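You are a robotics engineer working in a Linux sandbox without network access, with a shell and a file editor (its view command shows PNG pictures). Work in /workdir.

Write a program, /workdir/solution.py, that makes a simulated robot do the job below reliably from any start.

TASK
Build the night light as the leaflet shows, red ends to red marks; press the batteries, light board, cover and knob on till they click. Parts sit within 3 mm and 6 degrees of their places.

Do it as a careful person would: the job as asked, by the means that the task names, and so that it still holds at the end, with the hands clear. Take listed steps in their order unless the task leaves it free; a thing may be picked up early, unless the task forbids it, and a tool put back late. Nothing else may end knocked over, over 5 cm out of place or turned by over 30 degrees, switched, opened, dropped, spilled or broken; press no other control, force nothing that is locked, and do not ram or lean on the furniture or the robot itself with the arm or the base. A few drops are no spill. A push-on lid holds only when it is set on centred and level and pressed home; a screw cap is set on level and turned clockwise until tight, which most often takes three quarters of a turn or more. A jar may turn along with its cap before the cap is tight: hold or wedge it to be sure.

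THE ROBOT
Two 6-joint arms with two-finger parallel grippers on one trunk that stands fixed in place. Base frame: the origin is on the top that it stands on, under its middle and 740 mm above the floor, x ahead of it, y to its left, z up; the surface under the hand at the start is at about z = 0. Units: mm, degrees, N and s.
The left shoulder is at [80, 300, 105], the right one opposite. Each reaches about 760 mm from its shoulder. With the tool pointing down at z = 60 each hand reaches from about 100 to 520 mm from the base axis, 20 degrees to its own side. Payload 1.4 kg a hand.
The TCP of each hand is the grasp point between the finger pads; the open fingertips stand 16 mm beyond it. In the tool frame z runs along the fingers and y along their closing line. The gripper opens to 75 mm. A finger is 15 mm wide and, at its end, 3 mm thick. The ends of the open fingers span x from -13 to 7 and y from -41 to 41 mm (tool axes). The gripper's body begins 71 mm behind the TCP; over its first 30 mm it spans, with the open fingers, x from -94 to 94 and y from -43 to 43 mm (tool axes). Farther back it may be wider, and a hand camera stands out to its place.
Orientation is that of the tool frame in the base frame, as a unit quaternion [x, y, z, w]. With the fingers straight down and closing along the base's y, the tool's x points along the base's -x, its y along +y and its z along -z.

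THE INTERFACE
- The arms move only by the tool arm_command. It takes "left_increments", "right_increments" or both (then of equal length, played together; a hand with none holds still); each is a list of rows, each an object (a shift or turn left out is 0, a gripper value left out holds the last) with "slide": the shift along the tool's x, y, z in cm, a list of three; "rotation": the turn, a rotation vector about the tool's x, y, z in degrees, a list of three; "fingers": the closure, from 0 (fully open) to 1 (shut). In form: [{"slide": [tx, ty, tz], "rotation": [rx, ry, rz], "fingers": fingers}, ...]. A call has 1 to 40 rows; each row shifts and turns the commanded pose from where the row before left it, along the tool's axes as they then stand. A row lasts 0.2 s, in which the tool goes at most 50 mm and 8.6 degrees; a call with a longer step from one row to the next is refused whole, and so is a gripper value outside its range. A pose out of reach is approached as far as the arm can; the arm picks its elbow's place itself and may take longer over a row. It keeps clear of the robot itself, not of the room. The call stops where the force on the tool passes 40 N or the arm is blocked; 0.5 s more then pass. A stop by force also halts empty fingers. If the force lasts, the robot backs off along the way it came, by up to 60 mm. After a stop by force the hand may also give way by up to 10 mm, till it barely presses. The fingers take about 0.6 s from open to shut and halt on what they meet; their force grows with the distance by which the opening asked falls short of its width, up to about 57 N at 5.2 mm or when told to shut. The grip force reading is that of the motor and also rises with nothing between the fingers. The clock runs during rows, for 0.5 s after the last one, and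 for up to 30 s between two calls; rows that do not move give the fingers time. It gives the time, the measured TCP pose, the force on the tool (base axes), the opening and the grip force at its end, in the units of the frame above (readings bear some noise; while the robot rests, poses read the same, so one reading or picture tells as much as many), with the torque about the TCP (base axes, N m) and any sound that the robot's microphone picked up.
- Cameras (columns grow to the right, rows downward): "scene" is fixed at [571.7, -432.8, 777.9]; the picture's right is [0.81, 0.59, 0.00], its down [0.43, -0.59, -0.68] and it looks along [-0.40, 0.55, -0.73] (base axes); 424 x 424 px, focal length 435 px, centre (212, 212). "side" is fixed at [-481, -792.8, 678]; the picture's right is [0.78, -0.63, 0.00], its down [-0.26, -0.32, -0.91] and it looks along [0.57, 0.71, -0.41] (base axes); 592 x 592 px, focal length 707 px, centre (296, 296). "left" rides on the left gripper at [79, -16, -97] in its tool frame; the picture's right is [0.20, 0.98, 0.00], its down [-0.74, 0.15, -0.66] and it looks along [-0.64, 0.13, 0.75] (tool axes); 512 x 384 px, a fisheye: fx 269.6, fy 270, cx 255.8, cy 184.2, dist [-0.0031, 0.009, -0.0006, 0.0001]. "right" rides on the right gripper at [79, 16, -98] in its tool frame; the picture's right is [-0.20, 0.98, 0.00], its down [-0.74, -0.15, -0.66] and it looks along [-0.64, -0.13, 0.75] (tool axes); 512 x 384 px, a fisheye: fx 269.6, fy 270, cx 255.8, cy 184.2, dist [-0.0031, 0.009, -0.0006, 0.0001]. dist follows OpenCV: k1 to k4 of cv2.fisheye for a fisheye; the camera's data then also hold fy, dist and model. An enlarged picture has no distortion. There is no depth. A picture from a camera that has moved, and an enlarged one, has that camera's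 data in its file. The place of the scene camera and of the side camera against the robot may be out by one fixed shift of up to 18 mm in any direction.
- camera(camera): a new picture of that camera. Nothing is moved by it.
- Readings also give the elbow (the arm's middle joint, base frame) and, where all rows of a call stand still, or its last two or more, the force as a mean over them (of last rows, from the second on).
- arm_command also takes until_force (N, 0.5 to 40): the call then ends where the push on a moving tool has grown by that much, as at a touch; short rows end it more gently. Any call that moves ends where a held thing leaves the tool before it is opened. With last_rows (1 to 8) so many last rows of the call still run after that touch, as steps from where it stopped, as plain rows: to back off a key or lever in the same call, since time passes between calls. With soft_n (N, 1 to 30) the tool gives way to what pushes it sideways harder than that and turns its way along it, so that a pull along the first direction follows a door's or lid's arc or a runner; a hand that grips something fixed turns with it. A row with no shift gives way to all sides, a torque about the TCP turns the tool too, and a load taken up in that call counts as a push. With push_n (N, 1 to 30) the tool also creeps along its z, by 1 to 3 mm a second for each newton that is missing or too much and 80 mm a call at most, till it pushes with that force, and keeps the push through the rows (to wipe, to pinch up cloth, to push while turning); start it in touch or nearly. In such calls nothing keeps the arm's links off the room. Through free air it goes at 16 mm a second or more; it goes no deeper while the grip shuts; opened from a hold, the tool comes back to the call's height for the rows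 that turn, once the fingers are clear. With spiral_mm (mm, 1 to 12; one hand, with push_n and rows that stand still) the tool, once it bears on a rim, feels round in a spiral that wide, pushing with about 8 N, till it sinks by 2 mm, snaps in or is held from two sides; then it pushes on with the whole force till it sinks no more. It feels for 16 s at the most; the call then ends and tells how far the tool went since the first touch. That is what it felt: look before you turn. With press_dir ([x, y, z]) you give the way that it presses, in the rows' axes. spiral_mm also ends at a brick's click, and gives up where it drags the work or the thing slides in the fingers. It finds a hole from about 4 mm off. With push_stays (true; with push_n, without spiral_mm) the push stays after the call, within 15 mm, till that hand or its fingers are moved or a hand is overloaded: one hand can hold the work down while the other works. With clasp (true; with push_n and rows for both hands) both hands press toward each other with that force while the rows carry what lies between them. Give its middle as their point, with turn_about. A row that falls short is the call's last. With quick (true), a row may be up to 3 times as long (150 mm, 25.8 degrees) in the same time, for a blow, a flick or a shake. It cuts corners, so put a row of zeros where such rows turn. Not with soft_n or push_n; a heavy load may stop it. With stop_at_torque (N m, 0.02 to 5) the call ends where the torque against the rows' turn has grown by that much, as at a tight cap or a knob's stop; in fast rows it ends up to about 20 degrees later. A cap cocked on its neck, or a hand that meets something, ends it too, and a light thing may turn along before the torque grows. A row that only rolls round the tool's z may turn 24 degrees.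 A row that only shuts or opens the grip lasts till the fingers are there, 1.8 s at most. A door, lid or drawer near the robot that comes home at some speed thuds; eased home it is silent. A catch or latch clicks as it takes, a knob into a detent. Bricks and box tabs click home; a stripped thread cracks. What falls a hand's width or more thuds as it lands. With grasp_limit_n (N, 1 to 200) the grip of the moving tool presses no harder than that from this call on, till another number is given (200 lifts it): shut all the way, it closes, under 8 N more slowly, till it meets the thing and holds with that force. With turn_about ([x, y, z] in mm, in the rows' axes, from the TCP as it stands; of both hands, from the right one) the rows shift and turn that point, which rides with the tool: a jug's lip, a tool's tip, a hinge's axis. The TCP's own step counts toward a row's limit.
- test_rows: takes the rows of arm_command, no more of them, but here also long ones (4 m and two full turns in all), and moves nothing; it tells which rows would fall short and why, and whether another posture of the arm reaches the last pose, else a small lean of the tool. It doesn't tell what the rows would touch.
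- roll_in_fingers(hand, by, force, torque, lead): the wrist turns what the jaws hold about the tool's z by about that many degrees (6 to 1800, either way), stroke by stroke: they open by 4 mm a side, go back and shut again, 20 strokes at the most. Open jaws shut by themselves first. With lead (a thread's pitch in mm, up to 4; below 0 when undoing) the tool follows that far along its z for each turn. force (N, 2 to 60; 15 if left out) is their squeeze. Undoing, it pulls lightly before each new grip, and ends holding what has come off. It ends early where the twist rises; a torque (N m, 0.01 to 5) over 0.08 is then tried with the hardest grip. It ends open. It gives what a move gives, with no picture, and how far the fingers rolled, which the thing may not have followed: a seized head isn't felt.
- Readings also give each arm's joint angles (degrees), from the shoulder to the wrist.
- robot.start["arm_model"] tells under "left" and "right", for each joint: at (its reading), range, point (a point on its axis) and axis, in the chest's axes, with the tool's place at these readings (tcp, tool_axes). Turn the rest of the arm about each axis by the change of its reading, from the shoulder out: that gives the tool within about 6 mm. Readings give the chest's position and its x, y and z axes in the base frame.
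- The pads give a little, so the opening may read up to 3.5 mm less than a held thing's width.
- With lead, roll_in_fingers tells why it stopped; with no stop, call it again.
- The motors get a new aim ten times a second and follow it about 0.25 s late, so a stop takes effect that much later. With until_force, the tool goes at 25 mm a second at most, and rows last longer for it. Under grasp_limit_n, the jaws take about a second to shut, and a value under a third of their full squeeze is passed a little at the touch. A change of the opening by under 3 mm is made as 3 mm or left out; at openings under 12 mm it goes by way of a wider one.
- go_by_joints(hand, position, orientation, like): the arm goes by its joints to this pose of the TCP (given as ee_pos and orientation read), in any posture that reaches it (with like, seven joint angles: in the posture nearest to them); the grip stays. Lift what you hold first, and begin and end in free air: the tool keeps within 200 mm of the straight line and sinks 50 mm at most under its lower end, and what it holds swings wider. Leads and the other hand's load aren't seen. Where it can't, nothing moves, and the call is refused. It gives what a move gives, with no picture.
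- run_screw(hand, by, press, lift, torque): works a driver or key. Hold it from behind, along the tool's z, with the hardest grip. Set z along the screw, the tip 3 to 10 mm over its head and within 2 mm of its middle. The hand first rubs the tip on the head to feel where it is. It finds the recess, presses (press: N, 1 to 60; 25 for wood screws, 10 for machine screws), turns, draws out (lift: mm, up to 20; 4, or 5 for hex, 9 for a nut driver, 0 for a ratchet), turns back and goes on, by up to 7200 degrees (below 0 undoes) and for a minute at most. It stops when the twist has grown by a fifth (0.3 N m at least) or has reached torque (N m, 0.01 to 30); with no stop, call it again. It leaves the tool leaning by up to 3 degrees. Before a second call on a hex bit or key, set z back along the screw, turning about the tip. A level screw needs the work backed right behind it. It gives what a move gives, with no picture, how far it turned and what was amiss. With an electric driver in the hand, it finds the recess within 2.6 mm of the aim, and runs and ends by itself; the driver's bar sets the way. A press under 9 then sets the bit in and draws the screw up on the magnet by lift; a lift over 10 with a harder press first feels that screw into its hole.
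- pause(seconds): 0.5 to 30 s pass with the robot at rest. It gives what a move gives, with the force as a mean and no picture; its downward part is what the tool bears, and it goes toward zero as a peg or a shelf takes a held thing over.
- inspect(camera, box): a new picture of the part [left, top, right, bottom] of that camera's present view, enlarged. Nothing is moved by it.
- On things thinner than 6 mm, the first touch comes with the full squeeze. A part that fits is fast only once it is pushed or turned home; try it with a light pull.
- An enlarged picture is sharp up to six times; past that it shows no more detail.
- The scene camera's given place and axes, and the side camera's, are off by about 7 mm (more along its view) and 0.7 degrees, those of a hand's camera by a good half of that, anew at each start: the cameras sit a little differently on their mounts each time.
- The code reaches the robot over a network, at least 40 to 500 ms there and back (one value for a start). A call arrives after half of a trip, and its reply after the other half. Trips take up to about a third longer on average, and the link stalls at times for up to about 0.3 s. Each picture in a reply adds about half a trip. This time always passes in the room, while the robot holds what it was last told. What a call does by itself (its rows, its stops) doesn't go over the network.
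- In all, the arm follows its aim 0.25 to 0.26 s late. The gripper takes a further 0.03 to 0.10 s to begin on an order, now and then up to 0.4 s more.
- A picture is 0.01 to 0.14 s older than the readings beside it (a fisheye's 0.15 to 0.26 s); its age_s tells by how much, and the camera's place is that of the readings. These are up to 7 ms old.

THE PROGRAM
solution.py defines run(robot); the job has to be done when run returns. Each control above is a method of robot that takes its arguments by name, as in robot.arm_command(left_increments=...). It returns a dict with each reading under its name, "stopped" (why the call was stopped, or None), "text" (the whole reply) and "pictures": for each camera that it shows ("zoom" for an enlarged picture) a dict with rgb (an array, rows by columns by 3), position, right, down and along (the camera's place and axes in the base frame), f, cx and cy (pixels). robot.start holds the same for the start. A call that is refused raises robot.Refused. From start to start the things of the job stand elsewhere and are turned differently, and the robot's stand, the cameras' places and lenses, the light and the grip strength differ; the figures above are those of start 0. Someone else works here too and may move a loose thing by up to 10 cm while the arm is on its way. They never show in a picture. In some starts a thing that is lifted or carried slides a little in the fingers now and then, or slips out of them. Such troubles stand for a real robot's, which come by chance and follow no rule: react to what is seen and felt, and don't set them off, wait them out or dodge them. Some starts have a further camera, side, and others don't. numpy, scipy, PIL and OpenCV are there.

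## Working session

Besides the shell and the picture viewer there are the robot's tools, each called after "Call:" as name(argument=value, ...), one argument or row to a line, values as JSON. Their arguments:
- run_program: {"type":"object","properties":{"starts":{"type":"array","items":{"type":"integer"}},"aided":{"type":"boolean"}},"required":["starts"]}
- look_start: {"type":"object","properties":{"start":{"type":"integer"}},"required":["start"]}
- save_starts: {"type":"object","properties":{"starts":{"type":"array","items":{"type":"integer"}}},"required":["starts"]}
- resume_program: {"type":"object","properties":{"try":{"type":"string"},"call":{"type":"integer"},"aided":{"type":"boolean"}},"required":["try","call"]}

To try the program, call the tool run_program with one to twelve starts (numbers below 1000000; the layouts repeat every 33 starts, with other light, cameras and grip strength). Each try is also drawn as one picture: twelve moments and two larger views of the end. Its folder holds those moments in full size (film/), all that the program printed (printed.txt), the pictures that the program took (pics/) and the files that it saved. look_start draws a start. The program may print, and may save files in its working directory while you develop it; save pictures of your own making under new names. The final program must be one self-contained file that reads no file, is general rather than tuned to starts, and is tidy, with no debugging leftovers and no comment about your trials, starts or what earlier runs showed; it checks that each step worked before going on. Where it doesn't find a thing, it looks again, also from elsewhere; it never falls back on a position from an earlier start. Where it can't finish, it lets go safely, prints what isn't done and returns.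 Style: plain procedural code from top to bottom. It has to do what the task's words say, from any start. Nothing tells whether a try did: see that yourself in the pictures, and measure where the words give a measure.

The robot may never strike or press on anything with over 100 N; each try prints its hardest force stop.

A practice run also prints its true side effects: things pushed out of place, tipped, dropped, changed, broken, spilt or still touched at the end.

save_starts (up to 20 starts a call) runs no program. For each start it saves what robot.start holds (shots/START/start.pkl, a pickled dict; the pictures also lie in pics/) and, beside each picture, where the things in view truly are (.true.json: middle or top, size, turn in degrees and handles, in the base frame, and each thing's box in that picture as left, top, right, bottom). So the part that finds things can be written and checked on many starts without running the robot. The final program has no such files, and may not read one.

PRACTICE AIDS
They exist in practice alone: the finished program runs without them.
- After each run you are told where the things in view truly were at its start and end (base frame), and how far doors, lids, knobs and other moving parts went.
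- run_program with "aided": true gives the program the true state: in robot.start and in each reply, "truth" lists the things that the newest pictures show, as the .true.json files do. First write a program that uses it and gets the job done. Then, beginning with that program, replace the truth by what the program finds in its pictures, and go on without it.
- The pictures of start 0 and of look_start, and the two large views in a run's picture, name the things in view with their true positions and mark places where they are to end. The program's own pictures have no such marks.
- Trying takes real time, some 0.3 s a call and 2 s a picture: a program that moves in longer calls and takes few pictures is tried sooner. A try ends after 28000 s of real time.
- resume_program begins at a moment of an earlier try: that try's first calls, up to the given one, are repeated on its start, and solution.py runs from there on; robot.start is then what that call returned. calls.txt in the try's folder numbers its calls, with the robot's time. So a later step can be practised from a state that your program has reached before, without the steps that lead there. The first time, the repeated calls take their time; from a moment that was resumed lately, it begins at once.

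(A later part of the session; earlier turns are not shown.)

```bash
cd /workdir && awk '/===== sun/{f=1} f' runs/041_start85/said.txt | head -40 | cut -c1-170
```

```text
[255 456s] ===== sun left score 108 True out [0. 0. 1.] pitch 40
[258 474s]   #70 observe rack share 0.89 n 170 odd 8 moved [-1.  -3.7 -0.8 -0.4  0.7 -0.5]
[262 480s]     unsettled [ 0.8  1.4  1.9 -0.7 -0.  -0.2]
[263 481s] closed sun 3.2 [-0.2  1.  -1.2 -0.   0.2 -0. ]
[265 483s]   #71 held sun share 0.98 n 83 odd -1 moved [ -7.1   0.4 -12.9   0.2  -0.7   0. ]
[267 490s]   #72 observe cover share 1.00 n 64 odd 2 moved [-0.  -1.3 -0.8 -0.1 -0.   0.4]
[269 492s]   #73 observe cover share 0.99 n 66 odd 1 moved [-0.5 -0.8 -0.3 -0.   0.   0.1]
[270 492s]   #74 held sun share 0.81 n 93 odd -1 moved [-0.4 -0.1 -0.3 -0.   0.1 -0. ]
[272 494s]   #75 observe cover share 1.00 n 58 odd 2 moved [ 0.8  1.  -0.1  0.2 -0.1 -0.1]
[274 497s] try sun cover (0, 0) 0
[275 499s] down sun [-6.  -0.1 11.6] [-0.2 -1.9  0.7]
[276 501s] down sun [ 0.3  0.4 12.4] [ 0.9  1.3 -1.6]
[277 502s] down sun [ 0.3  0.3 11.9] [ 1.  -2.6  1. ]
[278 504s] down sun [-0.5 -0.2  7.5] [-0.2  2.8 -2.2]
[279 506s] down sun [-1.2 -1.2 -0.2] [-0.3 -2.   3.6]
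[283 511s]   #76 observe sun share 0.81 n 124 odd 1 moved [-1.  -0.9 -0.4  0.2  0.1 -0.1]
[286 522s]   #77 observe cover share 1.00 n 41 odd 1 moved [ 0.9  0.4 -0.1  0.2 -0.  -0.3]
[287 522s]   #78 UNSEEN wave share 0.00 n 0 odd -1 moved [-0. -0.  0. -0.  0.  0.]
[289 526s]   #79 UNSEEN wave share 0.00 n 0 odd -1 moved [-0.  0.  0.  0. -0.  0.]
[291 530s]   #80 UNSEEN wave share 1.00 n 14 odd -1 moved [ 0.7 -0.5 -0.  -0.6 -0.1 -0.4]
[293 532s]   #81 UNSEEN wave share 0.89 n 8 odd -1 moved [-0.7  0.  -0.  -0.2 -0.1 -0.2]
[296 544s]   fallen wave [(0.115, array([249.,  -3.,  86.])), (0.116, array([240.,  -1.,  88.])), (0.116, array([251.,   0.,  86.])), (0.123, array([235., -55.,  77.])), 
[297 544s]   #82 found 0.58 False wave share 0.37 n 46 odd -1 moved [-17.4  15.2 -26.8   7.4  10.2  -0. ]
[303 570s]   fallen wave [(0.115, array([241., -64.,  76.])), (0.113, array([240., -57.,  75.])), (0.114, array([242., -55.,  75.])), (0.116, array([240., -66.,  75.])), 
[304 570s]   #83 found 0.49 False wave share 0.25 n 19 odd -1 moved [-8.7 12.5  7.1 11.7 17.1  9.5]
[310 594s]   fallen wave [(0.07, array([239., -62.,  69.])), (0.069, array([226., -32.,  67.])), (0.063, array([248.,  -9.,  90.])), (0.068, array([253., -59.,  73.])), (
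[311 594s]   #84 found 0.51 False wave share 0.37 n 49 odd -1 moved [  6.8  13.6 -11.2   1.3  -3.4 -19.8]
[317 615s]   fallen wave [(0.068, array([244., -26.,  92.])), (0.082, array([197., -16.,  91.])), (0.05, array([183., -34.,  69.])), (0.05, array([184., -35.,  66.])), (0
[318 615s]   #85 found 0.48 False wave share 0.22 n 37 odd -1 moved [17.7  1.9 11.7  3.9 -7.5 -1.6]
[330 650s]   fallen wave [(0.041, array([223., -40.,  73.])), (0.05, array([234., -14., 108.])), (0.051, array([234., -12., 112.])), (0.039, array([221., -30.,  77.])), (
[331 650s]   #86 found 0.54 False wave share 0.33 n 28 odd -1 moved [ 3.5  0.6 -4.2  5.1 -3.3 -1. ]
[337 674s]   fallen wave [(0.096, array([239., -47.,  81.])), (0.097, array([238., -52.,  78.])), (0.097, array([238., -52.,  80.])), (0.097, array([238., -52.,  78.])), 
[338 674s]   #87 found 0.60 False wave share 0.34 n 42 odd -1 moved [ 0.4 -0.1 -9.7  0.1  5.2 -1.4]
[340 681s]   fallen wave [(0.133, array([237., -35.,  41.])), (0.106, array([220., -17.,  79.])), (0.106, array([220., -19.,  78.])), (0.115, array([250.,  -0.,  90.])), 
[341 681s]   #88 found 0.55 True wave share 0.98 n 106 odd 0 moved [ -1.6  -8.5  -0.7 -10.1  -0.1   0.2]
[343 692s]   #89 observe wave share 1.00 n 52 odd 5 moved [-0.3 -1.   0.6 -1.1  0.4  0.1]
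[343 692s] ===== sun left score 108 True out [0. 0. 1.] pitch 40
[345 699s]   #90 observe cover share 1.00 n 58 odd 0 moved [ 0.2 -0.   0.   0.2 -0.1  0.1]
[348 703s] closed sun 3.2 [-0.   0.2  1.2 -0.1 -0.1 -0.1]
[350 705s]   #91 held sun share 0.83 n 91 odd -1 moved [-0.1 -0.1 -0.2 -0.  -0.  -0. ]
```

```bash
cd /workdir && cat lib/58_search.py
```

```text
# ---------------------------------------------------------------- finding things

# What gives a thing away from afar: the colours of a patch, its middle in the thing's frame, and its size.
MARKS = {"base": (("dark",), (0, 0, 16), 32), "cover": (("wood",), (0, 0, 32), 32), "rack": (tuple(PANELS.values()), (0, 0, 45), 32),
         "rest": (("brown",), (0, 0, 3), 20), **{name: (("cell",), (-7, 0, 0), 6) for name in BATTERIES},
         "board": (("red",), (-33, 0, 14), 6), "knob": (("dark",), (0, 0, 10), 7)}
GROUND = box(np.arange(-160, 801, 40), np.arange(-840, 841, 40), (0,))
FROM_FOOT = {hand: length(GROUND[:, :2] - FOOT[hand][:2, 3]) for hand in SIDE}


def mask_known(job, hand, pic, without=()):
    """Mark the pixels that show the robot or a known thing, so that nothing is sought there."""
    camera, arm = camera_pose(job, hand), job["arms"][hand]
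    uv = np.stack(np.meshgrid(*(np.arange(0, n, 4) + 1.5 for n in pic["size"])), -1)
    directions = rays(pic, uv).reshape(-1, 3)
    scene = [pic["hand"]] + [(BULK[name], inv(camera) @ T) for name, T in thing_poses(job).items() if name not in without]
    scene += [(PLATE, inv(camera) @ FOOT[h] @ shift(z=-105)) for h in SIDE]
    scene += [(BULK[arm["holds"]], inv(arm["mount"]) @ arm["grip"])] if arm["holds"] else []
    hidden = colours_along(scene, directions)[1] >= 0
    upper, outer = body_balls(job, hand, arm["q"], np.zeros((0, 4)))
    balls = np.vstack([robot_balls(job, hand), upper, outer[2:]])
    centres = apply(inv(camera), balls[:, :3])
    hidden |= (directions @ centres.T > np.sqrt(np.maximum(np.sum(centres ** 2, 1) - (0.85 * balls[:, 3]) ** 2, 0))).any(1)
    hidden |= directions[:, 2] < 0.55
    hidden = cv2.dilate(hidden.reshape(uv.shape[:2]).astype(np.float32), np.ones((3, 3)))
    pic["open"] = 1 - cv2.resize(hidden, pic["rgb"].shape[1::-1], interpolation=cv2.INTER_NEAREST)


def overview(job, hand):
    pic = prepare(job["robot"].camera(camera=hand)["pictures"][hand], job["arms"][hand]["tone"])
    pic["hand"] = model_of(hand_solids(job["arms"][hand]["opening"])), inv(job["arms"][hand]["mount"])
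    return pic


def marks_in(job, hand, pic, name):
    """Where the picture shows something like a thing's mark, were the thing standing on the table; clearest first."""
    (colours, middle, size), camera = MARKS[name], camera_pose(job, hand)
    cell = max(2.5, size / 4)
    x, y = np.meshgrid(np.arange(-180, 820, cell), np.arange(-860, 860, cell))
    points = np.stack([x, y, 0 * x + height_of(job, name) + middle[2]], -1)
    uv = project(pic, apply(inv(camera), points))
    seen = inside(pic, uv) * sample(pic["open"], uv)
    like = seen * sample(sum(colour_map(pic, NAMES.index(colour), 1) for colour in colours), uv)
    near, far = (cv2.GaussianBlur(like, (0, 0), k * size / cell) / (cv2.GaussianBlur(seen, (0, 0), k * size / cell) + 0.1) for k in (1, 2.5))
    clear = (near - far) * (length(points - camera[:3, 3]) < 800)
    peaks = (clear == cv2.dilate(clear, np.ones((7, 7)))) & (clear > 0.06)
    return points[peaks][np.argsort(-clear[peaks])]


def match_marks(job, hand, pic, name, points, turns):
    """Try a thing, turned in these ways, with its mark at each point: the best score and the poses in order, best point first."""
    (_, middle, size), camera = MARKS[name], camera_pose(job, hand)
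    model, others, matched = whole(job, name), in_sight(job, hand, pic, [name]), []
    turns = turns @ shift(*-np.array(middle))
    for point in points:
        reach = (4 + 0.6 * size) * pic["f"] / length(point - camera[:3, 3])
        scores, poses = zip(*(match_colours(pic, model, T, others, reach) for T in inv(camera) @ shift(*point) @ turns))
        lines = apply(np.array(poses), [middle])[:, 0] @ camera[:3, :3].T
        places = camera[:3, 3] + lines * (point[2] - camera[2, 3]) / lines[:, 2:]
        matched.append((max(scores), (shift(*places.T) @ turns)[np.argsort(scores)[::-1]]))
    return sorted(matched, key=lambda match: -match[0])


def height_of(job, name):
    """How high the origin of a loose thing's frame is over the table."""
    return 7.4 if name in BATTERIES else PLACES[name][1][2, 3] if name == "cover" and "base" in job["fitted"] else 0.0


def lying_doubt(name, mm, degrees, fallen=False):
    """Covariance of a thing that has fallen anyhow, or else lies on the table; even there a battery's end may be propped up."""
    if fallen:
        return spread(mm, (0.2 if name in BATTERIES else degrees, degrees, 0.1 if name == "knob" else degrees))
    if name in BATTERIES:
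        return spread((mm, mm, 1.2), (0.2, 3, degrees))
    return spread((mm, mm, 0.3), (0.25, 0.25, 0.1 if name == "knob" else degrees))


def make_out(job, hand, name, guesses, fallen=False):
    """Take a closer look at what may be a thing at one of these poses. Tells whether it is; then it is known from now on."""
    model, back = whole(job, name), inv(camera_pose(job, hand))
    pic = zoom(job, hand, apply(back @ guesses[0], model["points"]), 14)
    others, fits = in_sight(job, hand, pic, [name]), []
    corners = apply(back @ guesses[0], BULK[name]["points"])
    hidden = colours_along(others, corners / length(corners)[:, None])[0] < length(corners) - 30
    if np.mean(inside(pic, project(pic, corners)) & ~hidden) < (0.5 if name in PANELS else 0.8):
        return False
    for guess in guesses:
        expect(job, name, guess, lying_doubt(name, 8, 6, fallen))
        T, slopes = predict(job, hand, name, job["state"])
        fit = fit_near(pic, model, T, slopes @ job["doubt"] @ slopes.T, others)
        fits.append({**fit, "match": match_colours(pic, model, fit["pose"], others, 2)[0], "guess": guess})
    fit = max(fits, key=lambda fit: fit["share"] * fit["match"])
    expect(job, name, fit["guess"], lying_doubt(name, 60, 30, fallen))
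    found = sighted(fit) and fit["share"] > 0.7 and fit["match"] > 0.2 and believe(job, hand, name, fit)
    TRACE(job, "found %.2f %s" % (fit["match"], found), model, pic, back @ fit["guess"], fit, others, name)
    if found:
        job["known ground"] = np.vstack([job["known ground"], thing_pose(job, name)[:2, 3]])
    else:
        forget(job, name)
    return found


def skin_of(name):
    """Points spread evenly over a part's surface, the ways that they face, and their colours."""
    model, found = MODELS[name], []
    low, high = model["points"].min(0), model["points"].max(0)
    counts = np.maximum((high - low) / np.sqrt((high - low) @ np.roll(high - low, 1) / 200), 1).round().astype(int)
    for way in np.vstack([np.eye(3), -np.eye(3)]):
        eye = (low + high) / 2 + 2000 * way
        lines = box(*(np.linspace(a, b, 2 * n + 1)[1::2] for a, b, n in zip(low, high, np.where(way, 1, counts)))) - eye
        lines /= length(lines)[:, None]
        distance, solid = cast_rays(model, shift(*-eye), lines)
        found += [(eye + d * line, way, model["colour"][k]) for d, line, k in zip(distance, lines, solid) if k >= 0]
    return map(np.array, zip(*found))


def spot_fallen(job, hand, pic, name):
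    """Poses, however tilted and on top of whatever, at which a part explains what the known things do not; best first."""
    camera, random, corners = camera_pose(job, hand), job["random"], BULK[name]["points"]
    mask_known(job, hand, pic, [other for other in MODELS if other != "leaflet"])
    grid = np.stack(np.meshgrid(*(np.arange(0, n, 2) for n in pic["size"])), -1)
    depth, _, known = (v.reshape(grid.shape[:2]) for v in colours_along(in_sight(job, hand, pic, [name]), rays(pic, grid).reshape(-1, 3)))
    depth = np.minimum(depth, 2000).astype(np.float32)
    explained = np.max([colour_map(pic, c, 1)[::2, ::2] * cv2.dilate(np.float32(known == c), np.ones((5, 5))) for c in np.unique(known)], 0)
    room, (points, ways, colours) = surroundings(job, hand), skin_of(name)
    room["planes"][room["planes"][:, Z] < -0.9, 3] -= 1000
    kinds, kind = np.unique(np.where(colours == NAMES.index("white"), NAMES.index("metal"), colours), return_inverse=True)
    evidence = np.array([(colour_map(pic, c, 1)[::2, ::2] - explained) * pic["open"][::2, ::2] for c in kinds])

    def scores(poses):
        P = apply(inv(camera) @ poses, points)
        uv, far, ends = project(pic, P), length(P), apply(poses, corners)
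        afloat = np.minimum(ends[..., 2], outside(room, ends)).min(1)
        at_rest = ramp(afloat, -22, -2) * ramp(afloat, 80, 3) * np.abs(poses[:, 2, :3]).max(1)
        facing = np.maximum(-np.sum(P * (ways @ np.swapaxes(poses[:, :3, :3], 1, 2) @ camera[:3, :3]), -1), 0) / far
        shown = inside(pic, uv, 2) & (sample(depth, uv / 2) > far - 6)
        agreement = sample(np.vstack(evidence), uv / 2 + np.outer(kind, (0, len(grid))))
        return np.mean(shown * agreement * facing * (300 / far) ** 2, 1) * at_rest

    weights, count = np.maximum([cv2.blur(layer, (3, 3)) for layer in evidence], 0).astype(float) ** 3, 4000
    if weights.sum() < 4:
        return []
    layers, rows, columns = np.unravel_index(random.choice(weights.size, count, p=weights.ravel() / weights.sum()), weights.shape)
    held = points[np.argmax((kind == layers[:, None]) + random.random((count, len(points))), 1)]
    tilts = random.uniform(0, 1, count) * random.choice((0, 40, 100), count)
    poses = turn(Z, random.uniform(-180, 180, count)) @ turn(X, tilts) @ turn(Z, random.uniform(-180, 180, count))
    poses = poses @ turn(X, 90 * (name in PANELS)) @ shift(*-held.T)
    heights = random.choice((0, 0, 6, 19, 42), count) - apply(poses, corners)[..., 2].min(1)
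    lines = rays(pic, grid[rows, columns]) @ camera[:3, :3].T
    poses = shift(*(camera[:3, 3] + lines * ((heights - camera[2, 3]) / np.minimum(lines[:, 2], -0.05))[:, None]).T) @ poses
    first, middle, found = scores(poses), shift(*points.mean(0)), []
    for _ in range(6):
        best = poses[np.argsort(-first)[:4]]
        first[length(gap(best[0] @ middle, poses @ middle)) < 45] = -1
        for n in range(12):
            steps = nudge(random.normal(0, 1, (150, 6)) * np.repeat((7, 9), 3) * 0.8 ** n)
            best = np.vstack([best[:1], best[random.integers(len(best), size=150)] @ middle @ steps @ inv(middle)])
            best = best[np.argsort(-scores(best))[:8]]
        found.append((scores(best)[0], best[0]))
    SAY(job, '  fallen', name, [(round(float(s), 3), T[:3, 3].round()) for s, T in found])
    return [T for score, T in sorted(found, key=lambda match: -match[0]) if score > 0.01]


def see_fallen(job, hand, pic, name):
    """Find a fallen part in a hand's picture, and make sure of its pose from elsewhere."""
    ends = np.eye(4), shift(z=17) @ turn(X, 180) if name == "knob" else turn(Z, 180)
    guesses = [T @ end for T in spot_fallen(job, hand, pic, name) for end in ends]
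    if guesses and make_out(job, hand, name, guesses, True):
        if not any(look_at(job, hand, name, 230, camera_pose(job, hand)[:3, 3]) for _ in range(2)):
            forget(job, name)


def see_standing(job, hand, pic, name):
    """Find a thing on the table in a hand's picture. Gives by what factor each spot of the ground has become more likely."""
    mask_known(job, hand, pic, ["rest"])
    local, size = apply(inv(camera_pose(job, hand)), GROUND), 10 + MARKS[name][2]
    uv = project(pic, local)
    shown = inside(pic, uv, size) * sample(cv2.erode(pic["open"], np.ones((size, size))), uv[None])[0]
    factors = 1 - 0.8 * shown * ramp(length(local), 800, 500)
    count, yaws, near_by = (12, [0], [0]) if name == "knob" else (4, np.arange(0, 360, 15), (0, -12, 12, 180, 168, 192))
    for score, poses in match_marks(job, hand, pic, name, marks_in(job, hand, pic, name)[:count], turn(Z, yaws))[:2]:
        SAY(job, '  mark', name, poses[0][:2, 3], '%.2f' % score)
        if score > 0.2 and make_out(job, hand, name, poses[0] @ turn(Z, near_by)):
            break
        factors *= 1 + MARKS[name][2] / 7 * ramp(score, 0.1, 0.3) * around(poses[0][:3, 3], 60)
    return factors


def see_leaflet(job, hand, pic):
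    """Find the leaflet in a hand's picture, or make its place more certain."""
    mask_known(job, hand, pic, ["leaflet"])
    camera = camera_pose(job, hand)
    if "leaflet" in job["anchors"]:
        T, score = refine_leaflet(pic, inv(camera) @ thing_pose(job, "leaflet"), 18.0, 5.0, job["random"])
    else:
        T, score = spot_leaflet(pic, camera, job["random"])
    SAY(job, '  leaflet', hand, '%.2f' % score, (camera @ T)[:3, 3])
    if score < 0.65:
        return False
    if "leaflet" not in job["anchors"]:
        place_leaflet(job, camera @ T)
    return believe(job, hand, "leaflet", {"pose": T, "step": np.zeros(6), "noise": spread(6, 1.5)})


def place_leaflet(job, T):
    expect(job, "leaflet", shift(*T[:2, 3]) @ turn(Z, np.degrees(np.arctan2(T[1, 0], T[0, 0]))), lying_doubt("leaflet", 25, 4))
    job["known ground"] = np.vstack([job["known ground"], T[:2, 3]])


def find_leaflet(job):
    """Try the fixed cameras for the leaflet."""
    for camera in ("scene", "side"):
        if camera in job["robot"].start["pictures"] and "leaflet" not in job["anchors"]:
            pic = prepare(job["robot"].camera(camera=camera)["pictures"][camera])
            T, score = spot_leaflet(pic, pic["camera"], job["random"])
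            SAY(job, '  leaflet', camera, '%.2f' % score, (pic["camera"] @ T)[:3, 3])
            if score > 0.65:
                place_leaflet(job, pic["camera"] @ T)


def around(spot, radius):
    return np.exp(-0.5 * (length(GROUND[:, :2] - spot[:2]) / radius) ** 2)


def likely_ground(job):
    """Weights for where things may lie: within reach, and in front of the leaflet."""
    weights = ramp(np.minimum(*FROM_FOOT.values()), 760, 450) * ramp(GROUND[:, 0], -200, 100)
    if "leaflet" in job["anchors"]:
        leaflet = thing_pose(job, "leaflet")
        x, y, _ = apply(inv(leaflet), GROUND).T
        weights *= (0.03 + around(apply(leaflet, (0, -330, 0)), 280)) * ((np.abs(x) > 220) | (y < -110))
    return weights + 1e-6


def search(job, names, last_seen=None, looks=20):
    """Look over the table from place after place till the things are found. Tells whether they were."""
    weights = {name: likely_ground(job) * (1 if last_seen is None else 0.003 + around(last_seen, 80)) for name in names}
    for _ in range(looks):
        missing = [name for name in names if name not in job["anchors"]]
        if not missing:
            break
        wanted = sum(weights[name] / weights[name].sum() for name in missing)
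        hand = max(SIDE, key=lambda h: wanted @ ramp(FROM_FOOT[h], 750, 300) * job["random"].uniform(0.6, 1))
        park(job, OTHER[hand])
        aimed = choose_view(job, hand, GROUND, wanted, 400 if last_seen is None else 300)
        if aimed is None:
            continue
        renew_left_over(job, hand)
        pic = overview(job, hand)
        for name in missing:
            weights[name] *= 1 - 0.4 * aimed
            if name == "leaflet":
                see_leaflet(job, hand, pic)
            elif name in MARKS:
                weights[name] *= see_standing(job, hand, pic, name)
            if name in PLACES and name in job["last seen"] and name not in job["anchors"]:
                see_fallen(job, hand, pic, name)
    return all(name in job["anchors"] for name in names)


def look_at(job, hand, name, distance=230, unlike=None):
    """Go where the hand's camera shows a known thing, and observe it."""
    points = MODELS[name]["points"]
    corners = apply(thing_pose(job, name), box(*zip(points.min(0), points.max(0))))
    if choose_view(job, hand, corners, np.ones(8), distance, unlike) is None:
        return False
    if name == "leaflet":
        renew_left_over(job, hand)
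        return see_leaflet(job, hand, overview(job, hand))
    return observe(job, hand, name)


def nearer_hand(T):
    return "left" if T[1, 3] > 0 else "right"


def survey(job):
    """Find all the things on the table."""
    find_leaflet(job)
    if not search(job, ["leaflet"]):
        raise Trouble("the leaflet was not found")
    search(job, [name for name in MARKS if name != "rest"])
    search(job, ["rest"], looks=4)
    any(look_at(job, nearer_hand(thing_pose(job, "leaflet")), "leaflet", 450) for _ in range(3))
```

```bash
cd /workdir && sed -n '/^def cast_rays/,/^def match_colours/p' lib/30_vision.py
```

```text
def cast_rays(model, T, directions):
    """Distance to the model at pose T (camera frame) along each ray, and the solid that is met (-1: none)."""
    back = inv(T)
    planes = model["planes"]
    toward = (directions @ back[:3, :3].T).astype(np.float32) @ planes[:, :3].T
    toward[toward == 0] = 1e-9
    t = -(planes[:, :3] @ back[:3, 3].astype(np.float32) + planes[:, 3]) / toward
    enter = np.maximum.reduceat(np.where(toward < 0, t, -np.inf), model["first"], axis=1)
    leave = np.minimum.reduceat(np.where(toward > 0, t, np.inf), model["first"], axis=1)
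    enter[(enter > leave) | (enter < 0)] = np.inf
    distance = enter.min(1)
    return distance, np.where(np.isfinite(distance), enter.argmin(1), -1)


def colours_along(scene, directions):
    """Distance, model number and colour that each ray meets first in a list of (model, pose)."""
    distance = np.full(len(directions), np.inf)
    which, colour = np.full(len(directions), -1), np.zeros(len(directions), int)
    for n, (model, T) in enumerate(scene):
        d, solid = cast_rays(model, T, directions)
        nearer = d < distance
        distance[nearer], which[nearer], colour[nearer] = d[nearer], n, model["colour"][solid[nearer]]
    return distance, which, colour


def outline_samples(pic, model, T, others, spacing=7.0):
    """Points on the visible edges where the model's colour changes, with both colours and the edge's normal."""
    eye = inv(T)[:3, 3]
    A, B = model["points"][model["ends"]].transpose(1, 0, 2)
    facing = np.einsum("ijk,ik->ij", model["normals"], eye - A) > 0
    ahead = (apply(T, A)[:, 2] > 20) & (apply(T, B)[:, 2] > 20)
    edge = np.flatnonzero((facing[:, 0] != facing[:, 1]) & ahead)
    pixels = length(project(pic, apply(T, A[edge])) - project(pic, apply(T, B[edge])))
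    count = np.where(pixels > 2.5, np.clip(np.round(pixels / spacing), 1, 120), 0).astype(int)
    edge = np.repeat(edge, count)
    t = (np.arange(len(edge)) - np.repeat(np.cumsum(count) - count, count) + 0.5) / np.repeat(count, count)
    P = A[edge] + t[:, None] * (B - A)[edge]
    uv = project(pic, apply(T, P))
    keep = inside(pic, uv, 4)
    edge, t, P, uv = edge[keep], t[keep], P[keep], uv[keep]
    way = project(pic, apply(T, P + 1e-3 * (B - A)[edge])) - uv
    normal = way[:, ::-1] * [1, -1] / (length(way)[:, None] + 1e-12)
    outward = model["normals"][edge].sum(1)
    normal *= np.sign(np.sum((project(pic, apply(T, P + 0.01 * outward)) - uv) * normal, 1))[:, None]
    probes = rays(pic, uv[None] + np.array([-2.2, -0.3, 0.3, 2.2])[:, None, None] * normal).reshape(-1, 3)
    distance, which, colour = (v.reshape(4, -1) for v in colours_along([(model, T)] + list(others), probes))
    own, depth = model["colour"][model["owner"][edge]], length(apply(T, P))
    keep = (which[1] == 0) & (colour[0] == own) & (colour[1] == own) & (colour[2] != own) & (colour[2] == colour[3])
    keep &= (distance[1] > depth - 4.0) & (distance[2] > depth - 1.5) & (distance[3] > depth - 4.0)
    for side in (-7.0, 7.0):
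        keep &= colours_along(others, rays(pic, uv + side * normal))[0] > depth - 2.0
    return {"edge": edge[keep], "t": t[keep], "P": P[keep], "normal": normal[keep], "own": own[keep], "beyond": colour[2][keep]}


def find_edges(pic, samples, uv, reach):
    """Offset along each sample's normal to the best edge between its two colours, and how sure that is."""
    steps = np.arange(-reach - 3, reach + 4.0)
    line = uv[:, None] + steps[None, :, None] * samples["normal"][:, None]
    across = samples["normal"][:, None, ::-1] * [1.2, -1.2]
    rgb, feature = (sum(sample(pic[k], line + s * across) for s in (-1, 0, 1)) / 3 for k in ("balanced", "feature"))
    signal, score = np.zeros(line.shape[:2]), np.zeros((len(uv), len(steps) - 4))
    for own, beyond in set(zip(samples["own"], samples["beyond"])):
        m = (samples["own"] == own) & (samples["beyond"] == beyond)
        tinted = [(c, sign) for c, sign in ((own, 1), (beyond, -1)) if TONES[c, 3]]
        brighter = np.sign(TONES[own, 2] - TONES[beyond, 2])
        if not tinted or "shade" in (NAMES[own], NAMES[beyond]) or (NAMES[own], NAMES[beyond]) == ("dark", "wood"):
            signal[m] = brighter * rgb[m].mean(-1)
            light = brighter * feature[m][..., 2]
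            score[m] = ramp(light[:, :-4] - light[:, 4:], 0.05, 0.4)
            if NAMES[own] == "dark" and not tinted:
                score[m] *= ramp(np.hypot(feature[m][:, :-4, 0], feature[m][:, :-4, 1]), 0.45, 0.25)
            continue
        hue = CHROMA[own] - CHROMA[beyond]
        signal[m] = rgb[m] @ (hue / length(hue))
        for c, sign in tinted:
            like = sign * likeness(feature[m], c)
            score[m] += ramp(like[:, :-4] - like[:, 4:], 0.05, 0.5) / len(tinted)
        if NAMES[own] in PANELS.values():
            vivid = np.maximum(rgb[m] @ CHROMA[own], 1e-3)
            paler = ramp(vivid[:, 4:] / vivid[:, :-4], 0.8, 0.5) * likeness(feature[m][:, :-4], own)
            score[m] = np.maximum(score[m], 0.6 * paler)
    slope = signal[:, 1:-3] - signal[:, 3:-1]
    left, mid, right = slope[:, :-2], slope[:, 1:-1], slope[:, 2:]
    peak = (mid >= left) & (mid > right) & (mid > 0.01)
    offset = steps[3:-3] + np.where(peak, 0.5 * (left - right) / np.minimum(left - 2 * mid + right, -1e-9), 0)
    sure = peak * score[:, 1:-1] * np.sqrt(np.maximum(mid, 0) / (mid.max(1, keepdims=True).clip(1e-6)))
    sure *= inside(pic, line[:, 3:-3], 2)
    best = (sure * np.exp(-0.5 * (offset / (0.7 * reach)) ** 2)).argmax(1)
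    rows = np.arange(len(uv))
    return offset[rows, best], sure[rows, best]


def edge_slopes(pic, T, P, normal):
    """Pixels of the points, and how they move along their normals with each part of a nudge."""
    C = apply(T, P)
    uv = project(pic, C)
    g = np.stack([np.sum((project(pic, C + 0.01 * axis) - uv) * normal, 1) / 0.01 for axis in T[:3, :3].T], 1)
    return uv, np.hstack([g, np.radians(np.cross(P, g))])


def fit_pose(pic, model, T, doubt, others=(), prior=None, reaches=(12, 12, 8, 5, 4, 3)):
    """Refine the model's pose T in the camera's frame by its edges. doubt is the covariance of the prior pose.

    Gives the pose, its covariance, the share of its edge points that were found, and their number; also the step
    from there to the pose that the edges alone tell, with its covariance (noise)."""
    prior = T if prior is None else prior
    known, close = inv(doubt), max(1.5, 0.3 * pic["f"] / length(T[:3, 3]))
    for n, reach in enumerate(reaches):
        if n % 2 == 0:
            samples = outline_samples(pic, model, T, others)
        if len(samples["P"]) < 8:
            return {"pose": prior, "doubt": doubt, "share": 0.0, "count": 0}
        uv, J = edge_slopes(pic, T, samples["P"], samples["normal"])
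        offset, sure = find_edges(pic, samples, uv, reach)
        step, pull = np.zeros(6), gap(T, prior)
        for scale in (reach, 0.6 * reach, max(0.4 * reach, close), max(0.4 * reach, close)):
            weight = sure * np.maximum(1 - ((offset - J @ step) / (1.5 * scale)) ** 2, 0) ** 2
            weight *= min(1.0, 80.0 / (weight.sum() + 1e-9))
            total = known + J.T @ (weight[:, None] * J)
            step = np.linalg.solve(total, known @ pull + J.T @ (weight * offset))
        T = T @ nudge(step)
        found = (sure > 0.2) & (np.abs(offset - J @ step) < close)
    noise = inv(total - known + 1e-5 * np.eye(6))
    return {"pose": T, "doubt": inv(total), "share": float(found.mean()), "count": int(found.sum()),
            "step": noise @ J.T @ (weight * (offset - J @ step)), "noise": noise}


def match_colours(pic, model, T, others, reach):
```

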